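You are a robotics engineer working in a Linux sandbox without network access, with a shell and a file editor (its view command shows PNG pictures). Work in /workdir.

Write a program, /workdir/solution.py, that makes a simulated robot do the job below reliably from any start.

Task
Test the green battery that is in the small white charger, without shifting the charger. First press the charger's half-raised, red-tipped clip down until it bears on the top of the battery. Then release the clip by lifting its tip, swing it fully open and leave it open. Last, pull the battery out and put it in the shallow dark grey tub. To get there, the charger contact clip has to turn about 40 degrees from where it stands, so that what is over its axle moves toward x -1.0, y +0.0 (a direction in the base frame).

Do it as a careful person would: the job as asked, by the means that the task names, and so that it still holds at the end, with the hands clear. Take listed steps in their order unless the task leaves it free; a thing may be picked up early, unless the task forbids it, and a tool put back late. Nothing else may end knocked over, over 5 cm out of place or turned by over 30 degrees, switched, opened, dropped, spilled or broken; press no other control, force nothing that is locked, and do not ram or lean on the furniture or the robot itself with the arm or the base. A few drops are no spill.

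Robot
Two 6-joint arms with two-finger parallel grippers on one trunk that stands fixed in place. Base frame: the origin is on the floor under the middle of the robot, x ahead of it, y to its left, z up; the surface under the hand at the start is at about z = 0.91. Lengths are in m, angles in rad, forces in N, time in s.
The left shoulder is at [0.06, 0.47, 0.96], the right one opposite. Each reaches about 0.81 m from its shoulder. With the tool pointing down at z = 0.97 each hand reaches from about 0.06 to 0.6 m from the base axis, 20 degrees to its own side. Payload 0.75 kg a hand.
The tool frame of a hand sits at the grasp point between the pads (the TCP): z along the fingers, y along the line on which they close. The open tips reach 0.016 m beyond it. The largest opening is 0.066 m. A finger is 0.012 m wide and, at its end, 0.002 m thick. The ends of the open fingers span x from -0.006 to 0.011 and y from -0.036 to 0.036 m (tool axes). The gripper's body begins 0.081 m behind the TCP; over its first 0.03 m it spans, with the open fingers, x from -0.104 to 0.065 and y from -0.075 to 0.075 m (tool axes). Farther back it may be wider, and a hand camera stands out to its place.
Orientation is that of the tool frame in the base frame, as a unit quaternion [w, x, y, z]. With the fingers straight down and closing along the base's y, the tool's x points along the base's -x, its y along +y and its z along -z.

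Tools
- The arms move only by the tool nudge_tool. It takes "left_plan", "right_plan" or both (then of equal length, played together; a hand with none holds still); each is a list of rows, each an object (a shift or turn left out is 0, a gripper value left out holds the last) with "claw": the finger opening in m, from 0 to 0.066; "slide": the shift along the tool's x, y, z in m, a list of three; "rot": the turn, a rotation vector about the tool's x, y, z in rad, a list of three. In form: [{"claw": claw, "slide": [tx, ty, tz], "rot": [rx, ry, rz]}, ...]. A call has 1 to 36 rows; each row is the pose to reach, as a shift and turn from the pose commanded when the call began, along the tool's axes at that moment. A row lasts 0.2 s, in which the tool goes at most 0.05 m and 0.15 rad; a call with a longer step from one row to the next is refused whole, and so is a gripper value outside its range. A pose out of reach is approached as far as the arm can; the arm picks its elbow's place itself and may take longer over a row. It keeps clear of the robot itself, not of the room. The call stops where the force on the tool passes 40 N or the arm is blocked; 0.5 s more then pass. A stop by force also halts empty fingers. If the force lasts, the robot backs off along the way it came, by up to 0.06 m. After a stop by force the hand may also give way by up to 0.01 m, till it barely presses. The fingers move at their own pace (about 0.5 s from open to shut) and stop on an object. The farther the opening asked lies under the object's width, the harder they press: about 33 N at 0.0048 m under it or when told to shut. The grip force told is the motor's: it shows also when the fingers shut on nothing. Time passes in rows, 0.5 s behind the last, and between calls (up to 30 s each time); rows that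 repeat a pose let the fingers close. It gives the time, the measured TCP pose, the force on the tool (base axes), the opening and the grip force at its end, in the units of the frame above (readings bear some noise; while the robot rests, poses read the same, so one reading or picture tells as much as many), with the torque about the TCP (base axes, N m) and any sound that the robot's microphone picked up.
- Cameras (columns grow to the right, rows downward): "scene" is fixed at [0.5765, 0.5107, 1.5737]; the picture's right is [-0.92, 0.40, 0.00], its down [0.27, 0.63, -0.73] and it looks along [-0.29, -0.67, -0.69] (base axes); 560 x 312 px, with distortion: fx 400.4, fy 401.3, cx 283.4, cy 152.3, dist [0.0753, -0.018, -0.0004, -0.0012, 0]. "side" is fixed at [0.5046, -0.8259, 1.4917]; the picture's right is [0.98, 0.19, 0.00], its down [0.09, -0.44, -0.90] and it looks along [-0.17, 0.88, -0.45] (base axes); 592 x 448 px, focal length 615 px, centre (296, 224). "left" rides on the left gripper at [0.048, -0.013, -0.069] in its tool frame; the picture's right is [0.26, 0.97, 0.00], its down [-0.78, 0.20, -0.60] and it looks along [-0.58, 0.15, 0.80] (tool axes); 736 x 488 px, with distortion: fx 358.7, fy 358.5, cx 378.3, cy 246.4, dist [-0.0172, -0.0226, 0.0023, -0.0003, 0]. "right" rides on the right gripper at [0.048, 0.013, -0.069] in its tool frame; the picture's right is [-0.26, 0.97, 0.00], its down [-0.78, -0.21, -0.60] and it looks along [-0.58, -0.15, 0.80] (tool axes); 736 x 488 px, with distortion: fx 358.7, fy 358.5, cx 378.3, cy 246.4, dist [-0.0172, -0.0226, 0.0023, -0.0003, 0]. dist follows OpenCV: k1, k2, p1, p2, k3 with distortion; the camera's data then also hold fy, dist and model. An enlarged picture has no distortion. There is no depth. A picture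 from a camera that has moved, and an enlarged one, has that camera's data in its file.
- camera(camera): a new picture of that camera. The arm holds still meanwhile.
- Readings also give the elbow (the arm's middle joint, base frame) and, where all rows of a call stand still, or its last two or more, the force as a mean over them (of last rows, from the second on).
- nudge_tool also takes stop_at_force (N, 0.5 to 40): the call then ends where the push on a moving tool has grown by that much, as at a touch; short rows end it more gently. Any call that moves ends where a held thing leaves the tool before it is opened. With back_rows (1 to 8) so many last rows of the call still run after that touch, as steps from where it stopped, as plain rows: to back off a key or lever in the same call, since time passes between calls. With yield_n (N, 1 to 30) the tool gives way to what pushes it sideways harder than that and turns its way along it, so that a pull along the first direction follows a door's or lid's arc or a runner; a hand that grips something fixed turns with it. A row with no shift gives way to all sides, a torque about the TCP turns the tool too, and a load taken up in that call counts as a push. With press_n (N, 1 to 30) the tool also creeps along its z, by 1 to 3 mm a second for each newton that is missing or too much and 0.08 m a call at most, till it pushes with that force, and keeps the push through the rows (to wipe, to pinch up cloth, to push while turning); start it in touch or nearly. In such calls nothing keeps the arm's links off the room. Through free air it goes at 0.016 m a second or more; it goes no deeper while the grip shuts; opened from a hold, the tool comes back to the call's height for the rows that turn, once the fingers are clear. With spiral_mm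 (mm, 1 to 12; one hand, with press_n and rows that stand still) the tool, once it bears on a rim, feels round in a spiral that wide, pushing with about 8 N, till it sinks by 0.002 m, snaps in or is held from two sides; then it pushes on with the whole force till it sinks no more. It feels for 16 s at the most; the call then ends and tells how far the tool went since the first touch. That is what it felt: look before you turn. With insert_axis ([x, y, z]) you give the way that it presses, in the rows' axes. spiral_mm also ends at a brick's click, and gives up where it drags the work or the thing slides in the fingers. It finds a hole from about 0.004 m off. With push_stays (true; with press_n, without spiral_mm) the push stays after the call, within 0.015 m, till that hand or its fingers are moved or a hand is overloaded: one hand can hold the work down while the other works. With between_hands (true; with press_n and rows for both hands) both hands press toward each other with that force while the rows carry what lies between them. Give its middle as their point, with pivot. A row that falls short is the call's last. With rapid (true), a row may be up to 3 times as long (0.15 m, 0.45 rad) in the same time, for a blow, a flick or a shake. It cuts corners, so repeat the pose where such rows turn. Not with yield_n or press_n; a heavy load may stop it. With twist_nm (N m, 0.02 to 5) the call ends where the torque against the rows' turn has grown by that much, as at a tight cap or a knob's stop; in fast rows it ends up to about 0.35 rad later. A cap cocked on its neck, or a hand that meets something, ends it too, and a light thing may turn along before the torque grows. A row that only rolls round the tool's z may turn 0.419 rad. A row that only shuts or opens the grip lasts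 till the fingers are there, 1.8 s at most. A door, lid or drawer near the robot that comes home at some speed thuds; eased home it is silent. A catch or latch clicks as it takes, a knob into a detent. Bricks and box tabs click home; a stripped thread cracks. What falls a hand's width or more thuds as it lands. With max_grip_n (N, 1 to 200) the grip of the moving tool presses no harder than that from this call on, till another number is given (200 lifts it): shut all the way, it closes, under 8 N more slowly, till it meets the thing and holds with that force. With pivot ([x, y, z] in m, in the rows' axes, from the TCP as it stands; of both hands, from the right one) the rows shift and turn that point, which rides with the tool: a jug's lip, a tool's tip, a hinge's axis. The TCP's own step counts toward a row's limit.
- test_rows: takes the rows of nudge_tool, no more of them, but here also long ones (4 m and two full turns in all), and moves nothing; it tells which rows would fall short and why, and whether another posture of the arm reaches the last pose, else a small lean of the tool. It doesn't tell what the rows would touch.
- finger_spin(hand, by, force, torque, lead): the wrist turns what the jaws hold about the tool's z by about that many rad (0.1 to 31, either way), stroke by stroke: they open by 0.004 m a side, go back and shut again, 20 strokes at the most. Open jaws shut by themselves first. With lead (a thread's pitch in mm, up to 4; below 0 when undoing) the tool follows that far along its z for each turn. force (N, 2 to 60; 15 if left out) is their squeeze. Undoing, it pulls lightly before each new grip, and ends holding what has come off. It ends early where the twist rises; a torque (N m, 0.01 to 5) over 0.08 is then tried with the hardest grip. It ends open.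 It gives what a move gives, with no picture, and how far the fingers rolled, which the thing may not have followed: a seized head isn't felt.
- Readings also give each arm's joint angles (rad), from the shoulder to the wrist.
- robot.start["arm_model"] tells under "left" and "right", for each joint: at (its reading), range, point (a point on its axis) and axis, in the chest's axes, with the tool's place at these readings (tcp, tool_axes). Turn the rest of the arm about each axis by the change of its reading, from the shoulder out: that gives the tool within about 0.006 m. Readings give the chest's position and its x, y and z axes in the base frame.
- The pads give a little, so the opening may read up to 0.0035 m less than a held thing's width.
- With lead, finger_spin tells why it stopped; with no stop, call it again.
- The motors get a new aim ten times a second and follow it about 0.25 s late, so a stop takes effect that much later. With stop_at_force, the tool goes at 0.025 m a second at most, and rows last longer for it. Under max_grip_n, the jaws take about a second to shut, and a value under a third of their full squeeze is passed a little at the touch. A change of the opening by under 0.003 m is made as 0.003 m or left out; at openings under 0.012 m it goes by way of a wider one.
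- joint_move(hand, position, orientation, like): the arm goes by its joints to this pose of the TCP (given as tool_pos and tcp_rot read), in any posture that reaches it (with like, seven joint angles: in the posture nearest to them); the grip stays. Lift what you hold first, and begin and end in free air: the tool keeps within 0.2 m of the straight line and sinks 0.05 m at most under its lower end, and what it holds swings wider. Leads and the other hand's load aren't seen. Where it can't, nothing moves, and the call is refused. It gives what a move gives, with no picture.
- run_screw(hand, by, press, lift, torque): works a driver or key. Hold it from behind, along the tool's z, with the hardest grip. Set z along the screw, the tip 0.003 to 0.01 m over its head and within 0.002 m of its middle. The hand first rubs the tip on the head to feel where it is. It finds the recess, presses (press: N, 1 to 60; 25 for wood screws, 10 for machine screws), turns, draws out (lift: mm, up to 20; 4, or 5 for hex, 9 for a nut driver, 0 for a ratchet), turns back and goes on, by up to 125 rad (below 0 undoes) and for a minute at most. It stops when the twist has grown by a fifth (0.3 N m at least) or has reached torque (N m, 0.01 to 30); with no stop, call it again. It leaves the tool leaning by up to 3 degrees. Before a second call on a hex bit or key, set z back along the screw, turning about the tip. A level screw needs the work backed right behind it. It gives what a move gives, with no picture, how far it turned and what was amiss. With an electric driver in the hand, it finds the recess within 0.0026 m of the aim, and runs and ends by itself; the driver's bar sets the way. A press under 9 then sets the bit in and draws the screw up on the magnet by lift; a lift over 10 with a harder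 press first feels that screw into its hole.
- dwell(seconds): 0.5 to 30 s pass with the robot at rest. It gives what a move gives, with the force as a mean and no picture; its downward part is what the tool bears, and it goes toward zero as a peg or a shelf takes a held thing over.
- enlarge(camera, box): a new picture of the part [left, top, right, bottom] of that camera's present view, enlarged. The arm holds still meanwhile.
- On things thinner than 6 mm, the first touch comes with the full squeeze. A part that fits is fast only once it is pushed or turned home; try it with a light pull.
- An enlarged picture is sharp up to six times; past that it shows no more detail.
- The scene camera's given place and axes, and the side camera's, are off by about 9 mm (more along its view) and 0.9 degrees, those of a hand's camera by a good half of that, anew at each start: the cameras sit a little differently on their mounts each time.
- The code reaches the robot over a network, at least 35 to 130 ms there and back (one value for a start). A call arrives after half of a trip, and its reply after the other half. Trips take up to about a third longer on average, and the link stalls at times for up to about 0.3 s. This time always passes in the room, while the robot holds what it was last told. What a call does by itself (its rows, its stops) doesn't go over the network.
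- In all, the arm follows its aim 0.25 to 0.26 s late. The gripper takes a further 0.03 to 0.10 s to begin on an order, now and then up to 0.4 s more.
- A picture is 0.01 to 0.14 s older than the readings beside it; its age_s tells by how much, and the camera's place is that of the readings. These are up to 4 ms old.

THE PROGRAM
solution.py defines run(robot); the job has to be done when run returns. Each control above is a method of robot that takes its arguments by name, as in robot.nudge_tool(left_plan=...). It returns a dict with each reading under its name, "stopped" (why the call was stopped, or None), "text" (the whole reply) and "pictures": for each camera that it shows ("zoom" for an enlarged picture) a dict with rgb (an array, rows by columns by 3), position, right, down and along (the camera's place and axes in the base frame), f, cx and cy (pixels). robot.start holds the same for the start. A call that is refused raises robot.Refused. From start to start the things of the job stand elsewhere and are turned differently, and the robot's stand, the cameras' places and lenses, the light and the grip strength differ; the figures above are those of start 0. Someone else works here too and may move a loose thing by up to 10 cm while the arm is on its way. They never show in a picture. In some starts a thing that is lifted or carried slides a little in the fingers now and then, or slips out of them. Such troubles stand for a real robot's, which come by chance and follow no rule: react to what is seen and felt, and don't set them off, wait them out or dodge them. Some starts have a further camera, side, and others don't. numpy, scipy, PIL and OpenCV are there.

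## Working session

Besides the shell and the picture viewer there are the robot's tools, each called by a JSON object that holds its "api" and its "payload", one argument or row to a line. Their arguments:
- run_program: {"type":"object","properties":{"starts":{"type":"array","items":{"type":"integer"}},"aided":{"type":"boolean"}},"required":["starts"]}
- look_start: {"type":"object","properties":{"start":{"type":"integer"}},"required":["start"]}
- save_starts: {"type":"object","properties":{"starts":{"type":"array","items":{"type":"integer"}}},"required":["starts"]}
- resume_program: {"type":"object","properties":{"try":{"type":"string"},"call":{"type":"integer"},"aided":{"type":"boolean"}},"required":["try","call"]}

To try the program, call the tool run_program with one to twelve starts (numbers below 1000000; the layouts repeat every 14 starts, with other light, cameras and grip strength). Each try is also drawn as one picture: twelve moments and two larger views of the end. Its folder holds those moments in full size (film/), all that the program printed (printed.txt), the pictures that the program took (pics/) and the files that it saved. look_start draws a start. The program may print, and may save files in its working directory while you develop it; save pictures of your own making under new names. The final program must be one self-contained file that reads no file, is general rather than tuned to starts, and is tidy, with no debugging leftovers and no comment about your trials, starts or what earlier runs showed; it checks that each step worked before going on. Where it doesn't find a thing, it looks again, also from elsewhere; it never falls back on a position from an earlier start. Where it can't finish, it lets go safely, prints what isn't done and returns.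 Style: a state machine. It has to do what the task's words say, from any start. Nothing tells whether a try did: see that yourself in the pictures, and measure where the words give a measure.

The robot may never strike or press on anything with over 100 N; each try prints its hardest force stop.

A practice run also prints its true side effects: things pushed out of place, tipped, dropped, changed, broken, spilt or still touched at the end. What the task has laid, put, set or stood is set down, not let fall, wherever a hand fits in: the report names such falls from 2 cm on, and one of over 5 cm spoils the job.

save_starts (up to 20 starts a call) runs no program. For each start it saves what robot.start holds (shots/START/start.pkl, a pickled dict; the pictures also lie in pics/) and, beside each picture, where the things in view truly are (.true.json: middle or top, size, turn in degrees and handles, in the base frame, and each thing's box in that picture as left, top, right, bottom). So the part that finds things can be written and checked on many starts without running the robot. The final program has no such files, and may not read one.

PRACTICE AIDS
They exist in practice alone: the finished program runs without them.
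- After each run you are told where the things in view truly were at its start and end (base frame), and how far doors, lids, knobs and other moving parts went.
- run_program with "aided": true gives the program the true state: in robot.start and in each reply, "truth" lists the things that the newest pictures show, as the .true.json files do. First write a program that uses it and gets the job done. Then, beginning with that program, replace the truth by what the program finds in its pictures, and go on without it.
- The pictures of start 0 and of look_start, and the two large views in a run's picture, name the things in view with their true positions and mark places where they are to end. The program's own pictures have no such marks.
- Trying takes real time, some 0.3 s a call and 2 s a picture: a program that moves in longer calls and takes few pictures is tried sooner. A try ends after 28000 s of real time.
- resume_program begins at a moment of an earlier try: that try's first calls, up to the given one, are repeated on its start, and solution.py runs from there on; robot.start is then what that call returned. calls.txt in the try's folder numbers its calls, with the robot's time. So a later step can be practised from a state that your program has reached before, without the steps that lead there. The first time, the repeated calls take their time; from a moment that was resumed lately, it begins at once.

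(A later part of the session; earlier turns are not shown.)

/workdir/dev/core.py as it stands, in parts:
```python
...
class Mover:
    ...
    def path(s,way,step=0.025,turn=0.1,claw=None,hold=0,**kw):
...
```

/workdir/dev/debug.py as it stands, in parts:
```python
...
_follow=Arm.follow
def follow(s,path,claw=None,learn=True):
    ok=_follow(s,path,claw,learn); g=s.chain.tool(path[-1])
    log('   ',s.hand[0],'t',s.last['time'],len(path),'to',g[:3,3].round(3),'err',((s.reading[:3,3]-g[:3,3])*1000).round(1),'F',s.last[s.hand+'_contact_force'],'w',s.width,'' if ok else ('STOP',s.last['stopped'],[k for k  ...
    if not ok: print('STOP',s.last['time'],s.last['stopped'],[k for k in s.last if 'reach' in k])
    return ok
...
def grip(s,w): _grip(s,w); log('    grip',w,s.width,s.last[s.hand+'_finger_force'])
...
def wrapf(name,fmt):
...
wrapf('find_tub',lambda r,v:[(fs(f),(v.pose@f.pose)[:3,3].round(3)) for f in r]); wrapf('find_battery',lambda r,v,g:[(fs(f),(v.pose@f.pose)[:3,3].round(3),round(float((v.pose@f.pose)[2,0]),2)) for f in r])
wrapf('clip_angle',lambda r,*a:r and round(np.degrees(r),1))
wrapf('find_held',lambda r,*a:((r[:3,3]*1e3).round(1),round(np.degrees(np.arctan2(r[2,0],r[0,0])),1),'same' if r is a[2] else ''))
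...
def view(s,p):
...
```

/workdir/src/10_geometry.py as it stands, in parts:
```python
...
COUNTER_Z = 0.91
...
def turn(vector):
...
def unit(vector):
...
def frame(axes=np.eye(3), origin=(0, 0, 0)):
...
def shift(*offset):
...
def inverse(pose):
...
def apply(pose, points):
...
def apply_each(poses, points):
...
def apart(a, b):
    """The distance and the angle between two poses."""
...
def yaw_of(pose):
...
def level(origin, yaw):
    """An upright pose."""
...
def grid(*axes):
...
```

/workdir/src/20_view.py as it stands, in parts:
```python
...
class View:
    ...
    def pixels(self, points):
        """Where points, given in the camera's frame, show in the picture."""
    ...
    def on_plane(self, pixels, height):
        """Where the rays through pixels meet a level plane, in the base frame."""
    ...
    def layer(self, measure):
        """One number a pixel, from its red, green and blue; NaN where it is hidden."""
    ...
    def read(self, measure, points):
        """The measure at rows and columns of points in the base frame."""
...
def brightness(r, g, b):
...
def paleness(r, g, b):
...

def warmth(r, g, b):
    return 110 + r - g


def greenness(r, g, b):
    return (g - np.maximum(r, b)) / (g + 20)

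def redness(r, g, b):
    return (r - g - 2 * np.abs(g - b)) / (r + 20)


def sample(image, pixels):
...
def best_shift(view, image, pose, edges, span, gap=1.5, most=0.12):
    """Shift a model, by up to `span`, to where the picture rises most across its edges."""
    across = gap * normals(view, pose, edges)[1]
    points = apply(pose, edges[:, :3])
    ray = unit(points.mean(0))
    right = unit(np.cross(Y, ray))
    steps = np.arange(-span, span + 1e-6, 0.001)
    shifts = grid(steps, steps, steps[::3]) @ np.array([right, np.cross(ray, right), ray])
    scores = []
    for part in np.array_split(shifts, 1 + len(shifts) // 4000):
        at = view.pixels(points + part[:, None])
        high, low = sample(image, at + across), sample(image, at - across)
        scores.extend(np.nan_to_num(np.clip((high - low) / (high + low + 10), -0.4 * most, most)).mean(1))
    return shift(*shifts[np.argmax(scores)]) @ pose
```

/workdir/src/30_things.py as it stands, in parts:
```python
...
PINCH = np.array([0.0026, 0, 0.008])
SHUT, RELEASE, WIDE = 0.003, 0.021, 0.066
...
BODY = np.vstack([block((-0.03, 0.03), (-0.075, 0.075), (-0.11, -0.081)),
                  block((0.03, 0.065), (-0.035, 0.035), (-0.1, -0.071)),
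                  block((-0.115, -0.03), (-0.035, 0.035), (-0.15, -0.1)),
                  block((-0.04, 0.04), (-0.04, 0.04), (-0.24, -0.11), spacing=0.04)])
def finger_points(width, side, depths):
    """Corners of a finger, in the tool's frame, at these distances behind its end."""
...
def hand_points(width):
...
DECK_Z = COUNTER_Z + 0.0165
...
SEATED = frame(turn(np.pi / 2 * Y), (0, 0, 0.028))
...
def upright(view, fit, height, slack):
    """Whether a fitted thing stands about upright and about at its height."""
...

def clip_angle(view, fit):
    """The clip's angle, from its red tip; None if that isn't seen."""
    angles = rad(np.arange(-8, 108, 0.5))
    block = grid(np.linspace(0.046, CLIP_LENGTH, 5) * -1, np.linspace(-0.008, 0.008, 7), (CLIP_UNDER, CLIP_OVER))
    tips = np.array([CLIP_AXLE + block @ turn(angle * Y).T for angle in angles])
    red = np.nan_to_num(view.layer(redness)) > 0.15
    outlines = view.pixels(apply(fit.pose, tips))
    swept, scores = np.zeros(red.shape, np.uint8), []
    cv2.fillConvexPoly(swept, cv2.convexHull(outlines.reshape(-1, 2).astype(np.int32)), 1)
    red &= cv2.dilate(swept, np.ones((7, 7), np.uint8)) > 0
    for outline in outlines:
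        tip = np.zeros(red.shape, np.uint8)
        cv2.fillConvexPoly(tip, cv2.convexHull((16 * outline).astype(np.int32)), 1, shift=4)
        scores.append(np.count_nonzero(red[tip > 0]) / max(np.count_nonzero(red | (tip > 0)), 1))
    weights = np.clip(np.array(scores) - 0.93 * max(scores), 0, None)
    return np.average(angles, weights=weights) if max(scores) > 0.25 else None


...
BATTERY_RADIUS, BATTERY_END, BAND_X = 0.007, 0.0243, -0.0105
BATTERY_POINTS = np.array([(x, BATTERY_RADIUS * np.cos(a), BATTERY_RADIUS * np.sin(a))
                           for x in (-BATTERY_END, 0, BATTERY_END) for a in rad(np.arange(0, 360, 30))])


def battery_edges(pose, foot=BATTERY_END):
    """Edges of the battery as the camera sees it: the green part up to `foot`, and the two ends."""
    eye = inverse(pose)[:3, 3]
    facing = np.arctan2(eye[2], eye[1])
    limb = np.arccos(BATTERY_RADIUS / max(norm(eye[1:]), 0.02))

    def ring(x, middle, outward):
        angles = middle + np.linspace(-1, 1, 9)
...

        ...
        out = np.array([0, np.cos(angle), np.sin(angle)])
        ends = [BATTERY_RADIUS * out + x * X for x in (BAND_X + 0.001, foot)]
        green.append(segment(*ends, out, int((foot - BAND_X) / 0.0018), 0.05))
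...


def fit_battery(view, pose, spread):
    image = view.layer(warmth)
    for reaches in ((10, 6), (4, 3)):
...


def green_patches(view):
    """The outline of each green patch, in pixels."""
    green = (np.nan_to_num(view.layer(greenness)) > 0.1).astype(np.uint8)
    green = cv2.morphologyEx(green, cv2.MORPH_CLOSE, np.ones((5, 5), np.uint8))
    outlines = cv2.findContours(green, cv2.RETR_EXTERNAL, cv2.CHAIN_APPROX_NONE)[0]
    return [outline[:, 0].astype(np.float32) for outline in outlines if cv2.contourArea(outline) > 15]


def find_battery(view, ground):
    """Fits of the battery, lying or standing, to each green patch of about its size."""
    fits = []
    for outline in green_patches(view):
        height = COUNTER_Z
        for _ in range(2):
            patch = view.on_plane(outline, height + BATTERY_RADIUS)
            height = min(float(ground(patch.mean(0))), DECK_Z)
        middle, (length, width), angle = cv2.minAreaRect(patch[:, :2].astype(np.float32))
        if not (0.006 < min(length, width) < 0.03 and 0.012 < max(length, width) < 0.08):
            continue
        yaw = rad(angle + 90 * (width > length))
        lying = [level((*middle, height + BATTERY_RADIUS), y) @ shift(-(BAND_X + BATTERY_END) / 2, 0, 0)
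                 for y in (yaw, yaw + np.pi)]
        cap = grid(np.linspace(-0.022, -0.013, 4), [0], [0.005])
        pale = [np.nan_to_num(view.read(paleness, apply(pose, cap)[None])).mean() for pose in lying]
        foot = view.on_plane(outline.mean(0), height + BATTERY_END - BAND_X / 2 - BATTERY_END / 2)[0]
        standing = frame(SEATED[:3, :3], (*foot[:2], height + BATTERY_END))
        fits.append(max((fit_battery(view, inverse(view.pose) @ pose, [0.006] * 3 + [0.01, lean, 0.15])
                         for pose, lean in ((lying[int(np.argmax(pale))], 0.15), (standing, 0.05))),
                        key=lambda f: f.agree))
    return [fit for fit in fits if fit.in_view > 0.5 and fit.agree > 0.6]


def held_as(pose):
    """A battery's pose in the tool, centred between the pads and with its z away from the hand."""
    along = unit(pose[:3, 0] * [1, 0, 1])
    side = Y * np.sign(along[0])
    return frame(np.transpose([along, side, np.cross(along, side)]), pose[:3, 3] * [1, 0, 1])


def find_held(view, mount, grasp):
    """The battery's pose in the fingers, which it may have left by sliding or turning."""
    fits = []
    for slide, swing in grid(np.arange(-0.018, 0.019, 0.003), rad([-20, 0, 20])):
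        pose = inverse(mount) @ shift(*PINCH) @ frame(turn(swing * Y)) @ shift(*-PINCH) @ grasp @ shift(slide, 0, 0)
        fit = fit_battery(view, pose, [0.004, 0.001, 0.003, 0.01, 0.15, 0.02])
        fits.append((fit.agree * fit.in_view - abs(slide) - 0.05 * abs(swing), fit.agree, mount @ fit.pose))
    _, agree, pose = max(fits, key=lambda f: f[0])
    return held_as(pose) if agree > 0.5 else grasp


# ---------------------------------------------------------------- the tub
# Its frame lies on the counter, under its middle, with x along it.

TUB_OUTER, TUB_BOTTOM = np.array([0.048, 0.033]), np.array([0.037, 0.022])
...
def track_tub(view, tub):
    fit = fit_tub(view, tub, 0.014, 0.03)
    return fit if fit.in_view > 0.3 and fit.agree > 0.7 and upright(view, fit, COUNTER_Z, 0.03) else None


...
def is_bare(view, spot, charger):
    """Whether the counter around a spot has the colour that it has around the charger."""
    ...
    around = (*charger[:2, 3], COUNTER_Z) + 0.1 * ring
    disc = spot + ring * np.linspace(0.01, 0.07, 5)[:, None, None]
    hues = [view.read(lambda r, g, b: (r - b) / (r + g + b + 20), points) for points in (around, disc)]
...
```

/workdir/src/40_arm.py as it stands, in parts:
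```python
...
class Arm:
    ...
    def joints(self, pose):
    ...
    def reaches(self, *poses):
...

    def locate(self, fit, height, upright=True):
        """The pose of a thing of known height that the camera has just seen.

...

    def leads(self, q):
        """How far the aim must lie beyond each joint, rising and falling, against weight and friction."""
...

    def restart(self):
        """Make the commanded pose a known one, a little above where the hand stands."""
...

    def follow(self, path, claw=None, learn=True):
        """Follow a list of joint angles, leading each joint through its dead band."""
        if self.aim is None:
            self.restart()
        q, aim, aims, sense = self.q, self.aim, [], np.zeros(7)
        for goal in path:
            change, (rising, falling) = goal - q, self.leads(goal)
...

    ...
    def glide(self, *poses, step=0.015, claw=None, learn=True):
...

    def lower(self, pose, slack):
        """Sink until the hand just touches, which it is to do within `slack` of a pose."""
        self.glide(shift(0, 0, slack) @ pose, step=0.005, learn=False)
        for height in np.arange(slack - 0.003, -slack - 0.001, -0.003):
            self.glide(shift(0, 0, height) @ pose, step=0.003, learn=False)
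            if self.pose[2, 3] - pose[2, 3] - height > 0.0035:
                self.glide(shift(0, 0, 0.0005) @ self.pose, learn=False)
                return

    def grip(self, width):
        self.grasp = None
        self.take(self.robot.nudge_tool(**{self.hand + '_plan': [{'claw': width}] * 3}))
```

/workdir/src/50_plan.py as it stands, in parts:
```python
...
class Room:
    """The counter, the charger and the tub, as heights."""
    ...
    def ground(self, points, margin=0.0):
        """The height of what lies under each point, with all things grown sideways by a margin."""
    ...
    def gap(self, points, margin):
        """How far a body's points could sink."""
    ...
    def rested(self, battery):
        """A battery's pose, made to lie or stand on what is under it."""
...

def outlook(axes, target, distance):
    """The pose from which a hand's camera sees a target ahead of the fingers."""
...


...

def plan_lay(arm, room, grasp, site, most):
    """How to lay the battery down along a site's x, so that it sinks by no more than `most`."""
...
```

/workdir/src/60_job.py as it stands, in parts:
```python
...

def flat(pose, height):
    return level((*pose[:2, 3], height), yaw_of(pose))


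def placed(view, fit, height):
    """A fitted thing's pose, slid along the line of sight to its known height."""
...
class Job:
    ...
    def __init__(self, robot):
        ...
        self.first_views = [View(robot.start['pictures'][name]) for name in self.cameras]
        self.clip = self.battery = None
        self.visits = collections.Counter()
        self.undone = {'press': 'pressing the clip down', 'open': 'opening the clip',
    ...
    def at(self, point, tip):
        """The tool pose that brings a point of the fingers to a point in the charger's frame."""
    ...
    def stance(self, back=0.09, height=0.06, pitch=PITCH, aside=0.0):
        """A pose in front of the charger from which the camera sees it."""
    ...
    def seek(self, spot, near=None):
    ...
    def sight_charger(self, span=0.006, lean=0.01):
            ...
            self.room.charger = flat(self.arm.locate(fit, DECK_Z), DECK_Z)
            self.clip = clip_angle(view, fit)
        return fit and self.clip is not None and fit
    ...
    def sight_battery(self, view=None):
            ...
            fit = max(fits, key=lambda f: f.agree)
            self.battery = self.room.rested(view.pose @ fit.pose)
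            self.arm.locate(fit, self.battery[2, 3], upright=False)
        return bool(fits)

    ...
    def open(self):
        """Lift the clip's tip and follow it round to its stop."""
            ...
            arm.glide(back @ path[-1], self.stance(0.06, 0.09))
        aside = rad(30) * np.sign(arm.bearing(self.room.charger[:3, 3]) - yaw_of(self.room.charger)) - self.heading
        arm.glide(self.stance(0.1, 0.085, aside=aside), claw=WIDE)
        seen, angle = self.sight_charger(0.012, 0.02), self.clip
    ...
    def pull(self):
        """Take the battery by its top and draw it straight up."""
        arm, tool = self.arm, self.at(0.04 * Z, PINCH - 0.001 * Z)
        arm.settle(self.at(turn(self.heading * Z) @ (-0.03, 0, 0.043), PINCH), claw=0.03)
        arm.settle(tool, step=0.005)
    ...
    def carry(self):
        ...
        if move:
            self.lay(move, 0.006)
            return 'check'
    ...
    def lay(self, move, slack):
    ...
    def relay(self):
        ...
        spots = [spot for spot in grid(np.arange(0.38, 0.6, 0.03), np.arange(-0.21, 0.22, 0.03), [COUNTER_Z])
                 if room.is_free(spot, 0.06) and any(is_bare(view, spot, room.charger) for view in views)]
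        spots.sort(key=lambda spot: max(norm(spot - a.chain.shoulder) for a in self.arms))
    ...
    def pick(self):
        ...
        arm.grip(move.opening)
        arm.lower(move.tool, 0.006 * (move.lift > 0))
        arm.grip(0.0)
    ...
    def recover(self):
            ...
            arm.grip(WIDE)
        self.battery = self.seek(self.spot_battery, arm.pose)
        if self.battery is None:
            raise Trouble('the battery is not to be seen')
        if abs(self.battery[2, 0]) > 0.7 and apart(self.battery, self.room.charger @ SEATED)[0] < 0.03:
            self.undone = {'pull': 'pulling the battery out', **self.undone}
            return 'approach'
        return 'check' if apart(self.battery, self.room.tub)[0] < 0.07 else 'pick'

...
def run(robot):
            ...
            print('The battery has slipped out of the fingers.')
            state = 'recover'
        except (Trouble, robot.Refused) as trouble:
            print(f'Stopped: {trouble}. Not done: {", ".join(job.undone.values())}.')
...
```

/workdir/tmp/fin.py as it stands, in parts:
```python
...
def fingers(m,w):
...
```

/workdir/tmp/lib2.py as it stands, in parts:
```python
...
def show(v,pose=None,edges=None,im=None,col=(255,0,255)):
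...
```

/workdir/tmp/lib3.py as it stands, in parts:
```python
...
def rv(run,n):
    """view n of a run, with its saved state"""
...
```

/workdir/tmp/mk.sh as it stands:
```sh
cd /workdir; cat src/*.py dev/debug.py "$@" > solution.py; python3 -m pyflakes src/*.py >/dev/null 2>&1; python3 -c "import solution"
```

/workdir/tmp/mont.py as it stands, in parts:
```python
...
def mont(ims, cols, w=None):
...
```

View /workdir/tmp/a.png

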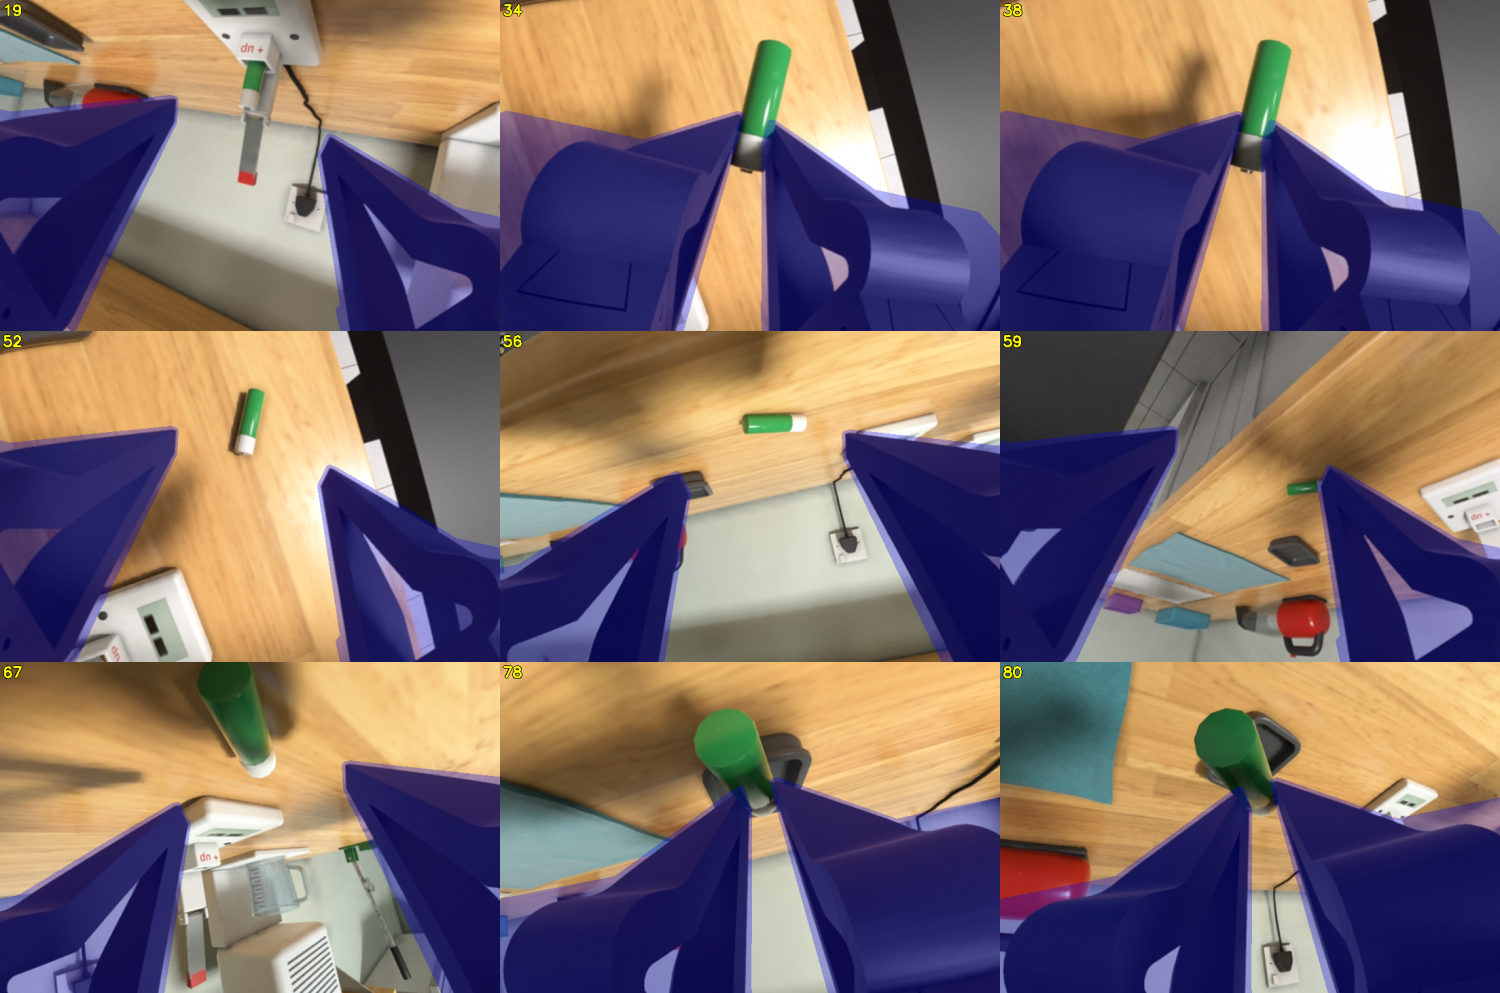

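```bash
cd /workdir; python3 - <<'EOF'
p='src/30_things.py'; s=open(p).read()
a=s.index("def green_patches(view):"); b=s.index("def held_as(pose):")
s=s[:a]+'''def green_patches(view):
    """The convex outline of each green patch, in pixels."""
    green = (np.nan_to_num(view.layer(greenness)) > 0.1).astype(np.uint8)
    green = cv2.morphologyEx(green, cv2.MORPH_CLOSE, np.ones((5, 5), np.uint8))
    outlines = cv2.findContours(green, cv2.RETR_EXTERNAL, cv2.CHAIN_APPROX_NONE)[0]
    return [cv2.convexHull(outline.astype(np.float32)) for outline in outlines if cv2.contourArea(outline) > 15]


def overlap(view, pose, patch):
    """How well the green part of a battery, at a pose in the camera, covers a patch: 0 to 1."""
    outline = cv2.convexHull(view.pixels(apply(pose, GREEN_POINTS)).astype(np.float32))
    shared = cv2.intersectConvexConvex(outline, patch)[0]
    return shared / (cv2.contourArea(outline) + cv2.contourArea(patch) - shared)


def find_battery(view, ground):
    """Fits of the battery, lying or standing, to each green patch of about its size."""
    fits, to_camera, to_middle = [], inverse(view.pose), shift(-(BAND_X + BATTERY_END) / 2, 0, 0)
    for patch in green_patches(view):
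        moments = cv2.moments(patch)
        pixel = np.array([moments['m10'], moments['m01']]) / moments['m00']
        floor = min(ground(view.on_plane(pixel, COUNTER_Z + 0.012)[0]), DECK_Z)
        middle = view.on_plane(pixel, floor + BATTERY_RADIUS)[0]
        yaw = max(rad(np.arange(0, 180, 6)), key=lambda y: overlap(view, to_camera @ level(middle, y) @ to_middle, patch))
        cap = grid(np.linspace(-0.022, -0.013, 4), [0], [0.004])
        lying = max((level(middle, y) @ to_middle for y in (yaw, yaw + np.pi)),
                    key=lambda pose: np.nan_to_num(view.read(paleness, apply(pose, cap)[None]), nan=100).mean())
        standing = frame(SEATED[:3, :3], view.on_plane(pixel, floor + (BATTERY_END - BAND_X) / 2)[0]) @ to_middle
        cover, pose = max(((overlap(view, to_camera @ pose, patch) * odds, to_camera @ pose)
                           for pose, odds in ((lying, 1), (standing, 0.8))), key=lambda pair: pair[0])
        if cover > 0.45:
            fit = fit_battery(view, pose, [0.005, 0.005, 0.002, 0.01, 0.03, 0.15])
            if fit.in_view > 0.5 and fit.agree > 0.6 and apart(fit.pose, pose)[0] < 0.03:
                fits.append(fit)
    return fits


'''+s[b:]
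s=s.replace('''BATTERY_POINTS = np.array([(x, BATTERY_RADIUS * np.cos(a), BATTERY_RADIUS * np.sin(a))
                           for x in (-BATTERY_END, 0, BATTERY_END) for a in rad(np.arange(0, 360, 30))])
''','''BATTERY_POINTS = np.array([(x, BATTERY_RADIUS * np.cos(a), BATTERY_RADIUS * np.sin(a))
                           for x in (-BATTERY_END, BAND_X, BATTERY_END) for a in rad(np.arange(0, 360, 30))])
GREEN_POINTS = BATTERY_POINTS[12:]
''')
s=s.replace('''def clip_angle(view, fit):''','''def is_seated(view, fit):
    """Whether the battery's green shows above the charger's holder."""
    band = grid([-BATTERY_RADIUS], (-0.002, 0, 0.002), (0.025, 0.028, 0.031, 0.034))
    return (sample(view.layer(greenness), view.pixels(apply(fit.pose, band))[None]) > 0.08).mean() > 0.4


def clip_angle(view, fit):''')
s=s.replace("fit.in_view > 0.3 and fit.agree > 0.7 and upright(view, fit, COUNTER_Z, 0.03)","fit.in_view > 0.15 and fit.agree > 0.65 and upright(view, fit, COUNTER_Z, 0.03)")
open(p,'w').write(s)

p='src/20_view.py'; s=open(p).read()
s=s.replace("return shift(*shifts[np.argmax(scores)]) @ pose","return shift(*shifts[np.argmax(scores - 0.01 * most * norm(shifts, axis=1) / span)]) @ pose")
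open(p,'w').write(s)

p='src/40_arm.py'; s=open(p).read()
s=s.replace('''    def follow(self, path, claw=None, learn=True):
        """Follow a list of joint angles, leading each joint through its dead band."""
        if self.aim is None:
            self.restart()
        q, aim, aims, sense = self.q, self.aim, [], np.zeros(7)
''','''    def follow(self, path, claw=None, learn=True, origin=None):
        """Follow a list of joint angles, leading each joint through its dead band."""
        if self.aim is None:
            self.restart()
        q, aim, aims, sense = self.q if origin is None else origin, self.aim, [], np.zeros(7)
''')
a=s.index("    def lower(self"); b=s.index("    def grip(self")
s=s[:a]+'''    def lower(self, pose, slack):
        """Sink until the hand just touches, which it is to do within `slack` of a pose."""
        goals = [shift(0, 0, height) @ pose for height in np.arange(slack, -slack - 0.001, -0.003)]
        self.glide(goals[0], step=0.004, learn=False)
        free_lag = min(self.pose[2, 3] - goals[0][2, 3], 0.0015)
        for last, goal in zip(goals, goals[1:]):
            ran = self.follow([self.joints(goal)], learn=False, origin=self.joints(last))
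            if not ran or self.pose[2, 3] - goal[2, 3] > free_lag + 0.0025:
                self.glide(shift(0, 0, 0.0005) @ self.pose, learn=False)
                return

'''+s[b:]
open(p,'w').write(s)

p='src/50_plan.py'; s=open(p).read()
a=s.index("def outlook("); b=s.index("def plan_lay(")
s=s[:a]+'''def outlook(axes, target, distance, aside=0.0):
    """The pose from which a hand's camera sees a target ahead of the fingers."""
    return frame(axes, target - axes @ (0.025 - 0.325 * distance, aside, distance))


class Move:
    """A tool pose at which to lay or pick the battery, with the poses by which it is neared."""

    def __init__(self, tool, battery, opening, aside, lift, cost):
        self.tool, self.battery, self.opening, self.lift, self.cost = tool, battery, opening, lift, cost
        self.hover = shift(0, 0, 0.03) @ tool
        self.outlook = outlook(tool[:3, :3], battery[:3, 3], 0.095, aside)


def best_move(arm, room, tools, batteries, costs, opening, load, most):
    """The best of many tool poses, each lifted by up to `most` to where the hand just clears."""
    stretch = arm.chain.stretch(tools)
    keep = np.flatnonzero((stretch < 0.96) & (tools[:, 2, 2] < -0.3))
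    tips = np.vstack([finger_points(opening, side, np.arange(0, 0.05, 0.006)) for side in (1, -1)] + load)
    lifts = np.maximum(-room.gap(apply_each(tools[keep], tips), 0.004), 0)
    swing = np.arccos(np.clip(((tools[keep, :3, :3] * arm.pose[:3, :3]).sum((1, 2)) - 1) / 2, -1, 1))
    grazing = 1 + tools[keep, 2, :3] @ unit(PINCH - arm.mount[:3, 3])
    costs = costs[keep] + lifts + 0.003 * np.sqrt(swing) + 0.015 * grazing + 0.06 * np.maximum(stretch[keep] - 0.88, 0)
    asides = np.sign(arm.mount[1, 3]) * np.array([-0.055, 0.045] if load else [0])
    for k, aside in itertools.product(np.argsort(costs), asides):
        if lifts[k] < most:
            move = Move(shift(0, 0, lifts[k]) @ tools[keep[k]], batteries[keep[k]], opening, aside, lifts[k], costs[k])
            if (arm.reaches(move.outlook, move.hover, move.tool)
                    and room.gap(apply(move.tool, BODY), 0.015) > 0.008
                    and room.gap(apply(move.outlook, hand_points(WIDE)), 0.015) > 0.01):
                return move
    return None


'''+s[b:]
open(p,'w').write(s)

p='src/60_job.py'; s=open(p).read()
s=s.replace("self.clip = self.battery = None","self.clip = self.battery = None\n        self.seated = True")
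s=s.replace("self.clip = clip_angle(view, fit)","self.clip, self.seated = clip_angle(view, fit), is_seated(view, fit)")
s=s.replace("aside = rad(30) *","aside = rad(35) *").replace("arm.glide(self.stance(0.1, 0.085, aside=aside), claw=WIDE)","arm.glide(self.stance(0.1, 0.085, rad(48), aside), claw=WIDE)")
s=s.replace('''        arm, tool = self.arm, self.at(0.04 * Z, PINCH - 0.001 * Z)
''','''        if not self.seated:
            del self.undone['pull']
            return 'recover'
        arm, tool = self.arm, self.at(0.04 * Z, PINCH - 0.001 * Z)
''')
s=s.replace('''        self.battery = self.seek(self.spot_battery, arm.pose)
''','''        if 'pull' in self.undone:
            return 'approach'
        self.battery = self.seek(self.spot_battery, self.battery)
''')
s=s.replace('''        if abs(self.battery[2, 0]) > 0.7 and apart(self.battery, self.room.charger @ SEATED)[0] < 0.03:
            self.undone = {'pull': 'pulling the battery out', **self.undone}
            return 'approach'
''','')
s=s.replace('''            state = 'recover'
        except (Trouble''','''            job.battery, state = job.arm.pose, 'recover'
        except (Trouble''')
s=s.replace("any(is_bare(view, spot, room.charger) for view in views)]","any(is_bare(view, spot - 0.015 * X, room.charger) for view in views)]")
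s=s.replace("arm.lower(move.tool, 0.006 * (move.lift > 0))","arm.lower(move.tool, 0.012 * (move.lift > 0))")
s=s.replace("self.lay(move, 0.006)","self.lay(move, 0.009)")
open(p,'w').write(s)
p='src/30_things.py'; s=open(p).read()
s=s.replace("np.linspace(0.01, 0.07, 5)","np.linspace(0.01, 0.08, 6)")
open(p,'w').write(s)
p='dev/debug.py'; s=open(p).read()
s=s.replace("def follow(s,path,claw=None,learn=True):\n    ok=_follow(s,path,claw,learn)","def follow(s,path,claw=None,learn=True,origin=None):\n    ok=_follow(s,path,claw,learn,origin)")
s=s.replace("wrapf('clip_angle'","wrapf('is_seated',lambda r,*a:r); wrapf('clip_angle'")
open(p,'w').write(s)
EOF
cat > tmp/b1.py <<'EOF'
import sys; sys.path.insert(0,'tmp')
from lib3 import *
run='013_start0'; ims=[]
for n in (52,56,59,62,64,67):
    v,S=rv(run,n); room=Room(); room.charger=S['charger']; room.tub=S['tub']
    if n==59: v.pose=shift(0,0,-.048)@v.pose
    F=find_battery(v,room.ground); im=show(v)
    for f in F:
        P=v.pose@f.pose; print(n,round(f.in_view,2),round(f.agree,2),P[:3,3],np.degrees(yaw_of(P)).round(),P[2,0].round(2),S['truth']['rechargeable battery']['centre']); show(v,f.pose,np.vstack(battery_edges(f.pose)),im)
    if F:
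        u=v.pixels(F[0].pose[:3,3]).astype(int); im=im[max(0,u[1]-90):u[1]+90,u[0]-120:u[0]+120]
    ims.append(lab(cv2.resize(im,(480,int(480*im.shape[0]/im.shape[1]))),n))
cv2.imwrite('tmp/a.png',mont(ims,3))
EOF
python3 tmp/b1.py
```

```text
56 1.0 0.95 [0.4095 0.026  0.9227] -121.0 -0.02 [0.382, 0.03, 0.917]
59 0.72 1.0 [0.3906 0.0251 0.9105] -118.0 -0.02 [0.382, 0.03, 0.917]
62 1.0 0.94 [0.3833 0.0245 0.9086] -120.0 0.04 [0.382, 0.03, 0.917]
64 1.0 0.92 [0.4186 0.0969 0.9147] -120.0 -0.02 [0.411, 0.091, 0.917]
67 0.86 0.73 [0.4106 0.0828 0.9189] 60.0 -0.07 [0.411, 0.091, 0.917]
```

View /workdir/tmp/a.png

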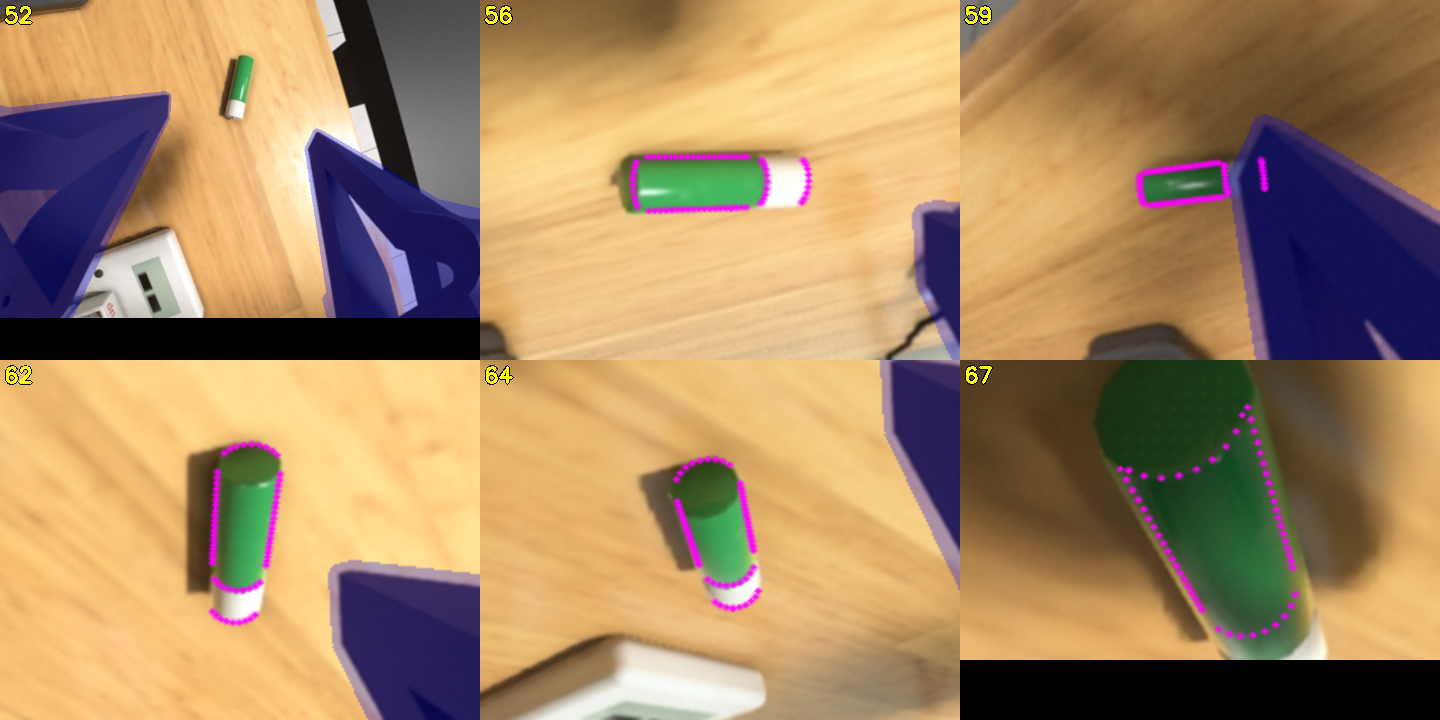

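```bash
cd /workdir; python3 - <<'EOF'
p='src/30_things.py'; s=open(p).read()
a=s.index("        cap = grid(np.linspace(-0.022"); b=s.index("def held_as(pose):")
s=s[:a]+'''        upright_middle = view.on_plane(pixel, floor + (BATTERY_END - BAND_X) / 2)[0]
        rated = []
        for pose, odds in ((level(middle, yaw), 0), (level(middle, yaw + np.pi), 0),
                           (frame(SEATED[:3, :3], upright_middle), -0.3)):
            pose = to_camera @ pose @ to_middle
            if overlap(view, pose, patch) > 0.45:
                fit = fit_battery(view, pose, [0.005, 0.005, 0.002, 0.01, 0.03, 0.15])
                rated.append((odds + overlap(view, fit.pose, patch) + cap_paleness(view, fit.pose), fit))
                if DEBUG: print(round(overlap(view, pose, patch),2),round(overlap(view, fit.pose, patch),2),round(cap_paleness(view, fit.pose),2),fit.agree,apart(fit.pose,pose))
        fits += [max(rated, key=lambda pair: pair[0])[1]] if rated else []
    return [fit for fit in fits if fit.in_view > 0.5 and fit.agree > 0.55]


'''+s[b:]
s=s.replace('''def find_battery(view, ground):''','''def cap_paleness(view, pose):
    """How pale the picture is where a battery's white cap would be: 0 to 1."""
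    eye = unit(inverse(pose)[:3, 3] * [0, 1, 1])
    cap = np.linspace(-0.022, -0.013, 6)[:, None] * X + BATTERY_RADIUS * eye
    pale = view.layer(lambda r, g, b: paleness(r, g, b) / (brightness(r, g, b) + 40))
    return np.nan_to_num(sample(pale, view.pixels(apply(pose, cap))[None]), nan=0.65).mean()


def find_battery(view, ground):''')
s=s.replace("ends = [BATTERY_RADIUS * out + x * X for x","ends = [GREEN_RADIUS * out + x * X for x")
s=s.replace("GREEN_POINTS = BATTERY_POINTS[12:]","GREEN_POINTS = BATTERY_POINTS[12:]\nGREEN_RADIUS = 0.0066  # the glossy limb mirrors what is around it")
s+="DEBUG=1\n"
open(p,'w').write(s)
EOF
python3 tmp/b1.py
```

```text
0.73 0.79 0.58 0.4307692307692308 (np.float64(0.010898719863295141), np.float64(0.03442886408366781))
0.73 0.82 0.83 0.6153846153846154 (np.float64(0.01107062804820848), np.float64(0.04746751986034911))
0.62 0.57 0.43 0.7692307692307693 (np.float64(0.03498499288147509), np.float64(0.0658490180598284))
52 1.0 0.62 [0.3812 0.0307 0.9061] -120.0 -0.05 [0.382, 0.03, 0.917]
0.81 0.94 0.49 0.7384615384615385 (np.float64(0.027993119053889747), np.float64(0.08830850349453384))
0.81 0.94 0.85 0.9384615384615385 (np.float64(0.022160299953109537), np.float64(0.08808262326187187))
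56 1.0 0.94 [0.4031 0.026  0.925 ] -125.0 0.01 [0.382, 0.03, 0.917]
0.86 0.89 0.48 0.8392857142857143 (np.float64(0.006303124352260284), np.float64(0.11531950534049143))
0.86 0.89 0.65 1.0 (np.float64(0.005497491644010225), np.float64(0.13030258717858068))
59 0.72 1.0 [0.3877 0.0278 0.9134] -119.0 -0.01 [0.382, 0.03, 0.917]
0.77 0.83 0.38 0.7384615384615385 (np.float64(0.003387072800859931), np.float64(0.06785610864647432))
0.77 0.88 0.81 0.9384615384615385 (np.float64(0.006041528550134754), np.float64(0.10336612650242456))
0.57 0.67 0.63 0.36923076923076925 (np.float64(0.0021530229993370646), np.float64(0.1699779118423314))
62 1.0 0.94 [0.382  0.0197 0.9134] -119.0 0.1 [0.382, 0.03, 0.917]
0.84 0.9 0.38 0.8 (np.float64(0.004316460394972909), np.float64(0.005886988007756272))
0.84 0.89 0.83 0.9384615384615385 (np.float64(0.0022376389917820915), np.float64(0.013291119053501613))
0.52 0.51 0.61 0.4 (np.float64(0.003413214110115573), np.float64(0.04137667244708119))
64 1.0 0.94 [0.4162 0.0933 0.9172] -120.0 0.01 [0.411, 0.091, 0.917]
0.69 0.73 0.4 0.6428571428571429 (np.float64(0.007466090373429875), np.float64(0.08412462218185557))
0.69 0.61 0.58 0.6792452830188679 (np.float64(0.009706681808370301), np.float64(0.06003349752188535))
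0.62 0.6 0.64 0.2830188679245283 (np.float64(0.0011158367811498389), np.float64(0.06475995807168065))
67 0.82 0.68 [0.4114 0.0852 0.922 ] -120.0 0.06 [0.411, 0.091, 0.917]
```

```bash
cd /workdir; cat > tmp/b2.py <<'EOF'
import sys; sys.path.insert(0,'tmp')
from lib3 import *
import lib3; lib3.DEBUG=0
run='013_start0'; ims=[]
for n in (52,62,34):
    v,S=rv(run,n); room=Room()
    if n==34: P=inverse(S['mount'])@S['grasp']
    else: P=find_battery(v,room.ground)[0].pose
    u=v.pixels(P[:3,3]).astype(int); w=60 if n!=34 else 110
    cr=lambda im:cv2.resize(im[max(0,u[1]-w):u[1]+w,u[0]-w:u[0]+w],(400,400),interpolation=cv2.INTER_NEAREST)
    g=lambda a:cv2.cvtColor(np.clip(np.nan_to_num(a),0,255).astype('u1'),cv2.COLOR_GRAY2BGR)
    ims+=[cr(show(v,P,np.vstack(battery_edges(P)))),cr(g(v.layer(warmth))),cr(g(128+400*v.layer(greenness))),cr(g(255*(v.layer(greenness)>0.0)))]
cv2.imwrite('tmp/a.png',mont(ims,4))
EOF
python3 tmp/b2.py
```

```text
0.73 0.79 0.58 0.4307692307692308 (np.float64(0.010898719863295141), np.float64(0.03442886408366781))
0.73 0.82 0.83 0.6153846153846154 (np.float64(0.01107062804820848), np.float64(0.04746751986034911))
0.62 0.57 0.43 0.7692307692307693 (np.float64(0.03498499288147509), np.float64(0.0658490180598284))
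0.77 0.83 0.38 0.7384615384615385 (np.float64(0.003387072800859931), np.float64(0.06785610864647432))
0.77 0.88 0.81 0.9384615384615385 (np.float64(0.006041528550134754), np.float64(0.10336612650242456))
0.57 0.67 0.63 0.36923076923076925 (np.float64(0.0021530229993370646), np.float64(0.1699779118423314))
```

View /workdir/tmp/a.png

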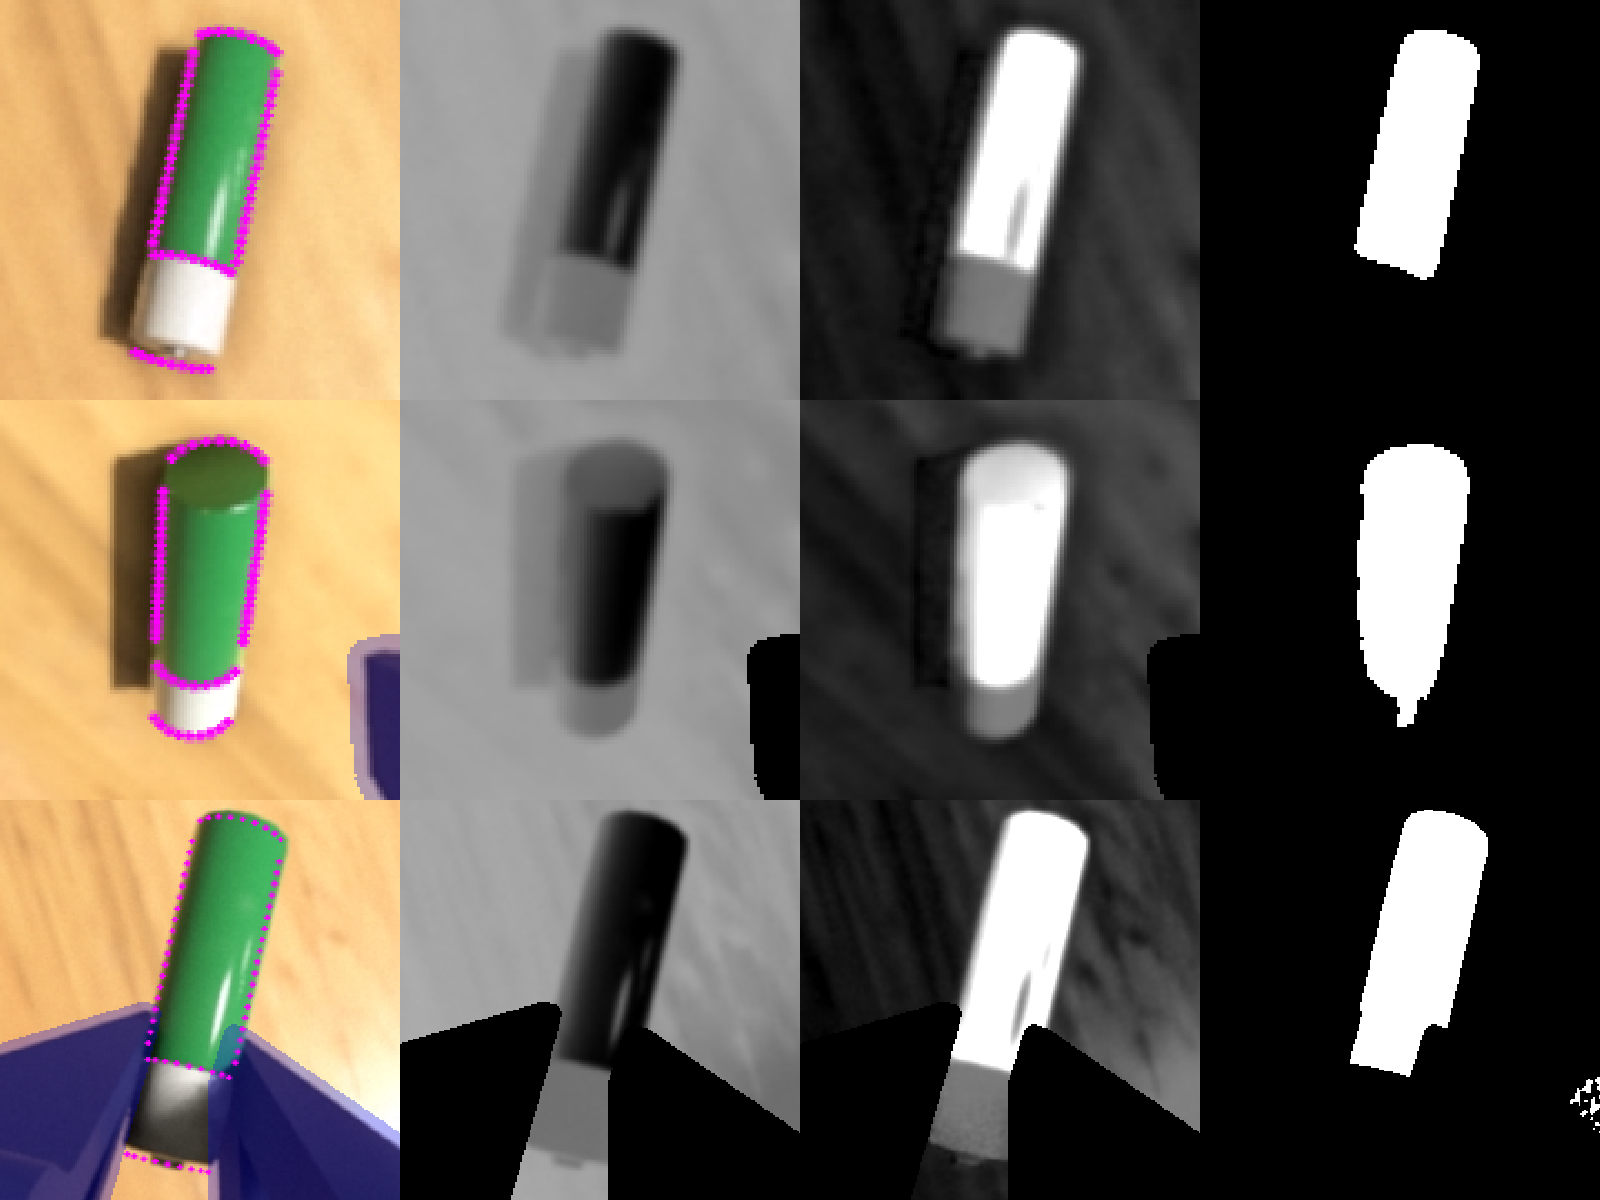

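```bash
cd /workdir; python3 - <<'EOF'
p='src/20_view.py'; s=open(p).read()
s=s.replace('''def warmth(r, g, b):
    return 110 + r - g


''','')
s=s.replace('''def redness(r, g, b):''','''def ungreenness(r, g, b):
    return 100 * (1 - np.minimum(greenness(r, g, b), 0.3))


def redness(r, g, b):''')
open(p,'w').write(s)
p='src/30_things.py'; s=open(p).read()
s=s.replace("view.layer(warmth)","view.layer(ungreenness)").replace("DEBUG=1\n","")
s='\n'.join(l for l in s.split('\n') if 'if DEBUG' not in l)
a=s.index("def find_held("); b=s.index("# ---------------------------------------------------------------- the tub")
s=s[:a]+'''def find_held(view, mount, grasp):
    """The battery's pose in the fingers, in which it may have slid or turned."""
    patch = max(green_patches(view), key=cv2.contourArea, default=None)
    if patch is None:
        return grasp
    to_camera, rated = inverse(mount), []
    for slide, swing in grid(np.arange(-0.024, 0.0241, 0.001), rad(np.arange(-60, 61, 4))):
        pose = shift(*PINCH) @ frame(turn(swing * Y)) @ shift(*-PINCH) @ grasp @ shift(slide, 0, 0)
        rated.append((overlap(view, to_camera @ pose, patch) - 4 * abs(slide) - 0.12 * abs(swing), pose))
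    cover, pose = max(rated, key=lambda pair: pair[0])
    return pose if cover > 0.6 else grasp


'''+s[b:]
open(p,'w').write(s)

p='src/60_job.py'; s=open(p).read()
s=s.replace('''            self.battery = self.room.rested(view.pose @ fit.pose)
            self.arm.locate(fit, self.battery[2, 3], upright=False)
''','''            self.battery = self.room.rested(view.pose @ fit.pose)
            self.arm.rise += 0.7 * (self.battery - view.pose @ fit.pose)[2, 3]
''')
open(p,'w').write(s)
p='src/40_arm.py'; s=open(p).read()
a=s.index("    def locate("); b=s.index("    def leads(")
s=s[:a]+'''    def locate(self, fit, height):
        """The pose of an upright thing of known height that the camera has just seen.

        The thing takes its level place from the arm; the arm takes its height and lean from the thing.
        """
        self.lean = turn(np.cross((self.pose @ self.mount @ fit.pose)[:3, 2], Z)) @ self.lean
        thing = self.pose @ self.mount @ fit.pose
        self.rise += height - thing[2, 3]
        return level((*thing[:2, 3], height), yaw_of(thing))

'''+s[b:]
open(p,'w').write(s)
p='src/60_job.py'; s=open(p).read()
import re
s=re.sub(r"flat\(((?:self\.)?arm\.locate\(fit, \w+\)), \w+\)",r"\1",s)
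s=s.replace('''def flat(pose, height):
    return level((*pose[:2, 3], height), yaw_of(pose))


''','')
open(p,'w').write(s)
EOF
grep -n "flat(" src/*.py; python3 tmp/b1.py; python3 - <<'EOF'
import sys; sys.path.insert(0,'tmp')
from lib3 import *
for run,n in (('013_start0',34),('013_start0',38),('013_start0',78),('013_start0',80)):
    v,S=rv(run,n); t=time.time(); r=find_held(v,S['mount'],S['grasp']); g=S['grasp']
    print(n,(g[:3,3]*1e3).round(1),round(np.degrees(np.arctan2(g[2,0],g[0,0])),1),'->',(r[:3,3]*1e3).round(1),round(np.degrees(np.arctan2(r[2,0],r[0,0])),1),time.time()-t)
EOF
sh tmp/mk.sh
```

```text
52 1.0 0.94 [0.3798 0.0297 0.9016] -121.0 0.02 [0.382, 0.03, 0.917]
56 1.0 0.92 [0.3965 0.0254 0.9274] -125.0 0.02 [0.382, 0.03, 0.917]
59 0.72 1.0 [0.3849 0.0303 0.916 ] -118.0 -0.01 [0.382, 0.03, 0.917]
62 1.0 0.94 [0.3813 0.0153 0.9178] -118.0 0.16 [0.382, 0.03, 0.917]
64 1.0 0.95 [0.4155 0.092  0.9183] -120.0 0.03 [0.411, 0.091, 0.917]
67 0.86 0.71 [0.414  0.0895 0.9204] -121.0 0.11 [0.411, 0.091, 0.917]
34 [12.5  0.  13.5] 34.8 -> [13.3  0.  14. ] 34.8 0.09369277954101562
38 [12.   0.  16.7] 27.0 -> [12.6  0.  16.1] 23.0 0.09663271903991699
78 [12.7  0.  17.7] -40.7 -> [21.6  0.   4.5] -56.7 0.0944986343383789
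80 [22.  -0.   4.1] -58.8 -> [22.   0.   4.1] -58.8 0.09396982192993164
```

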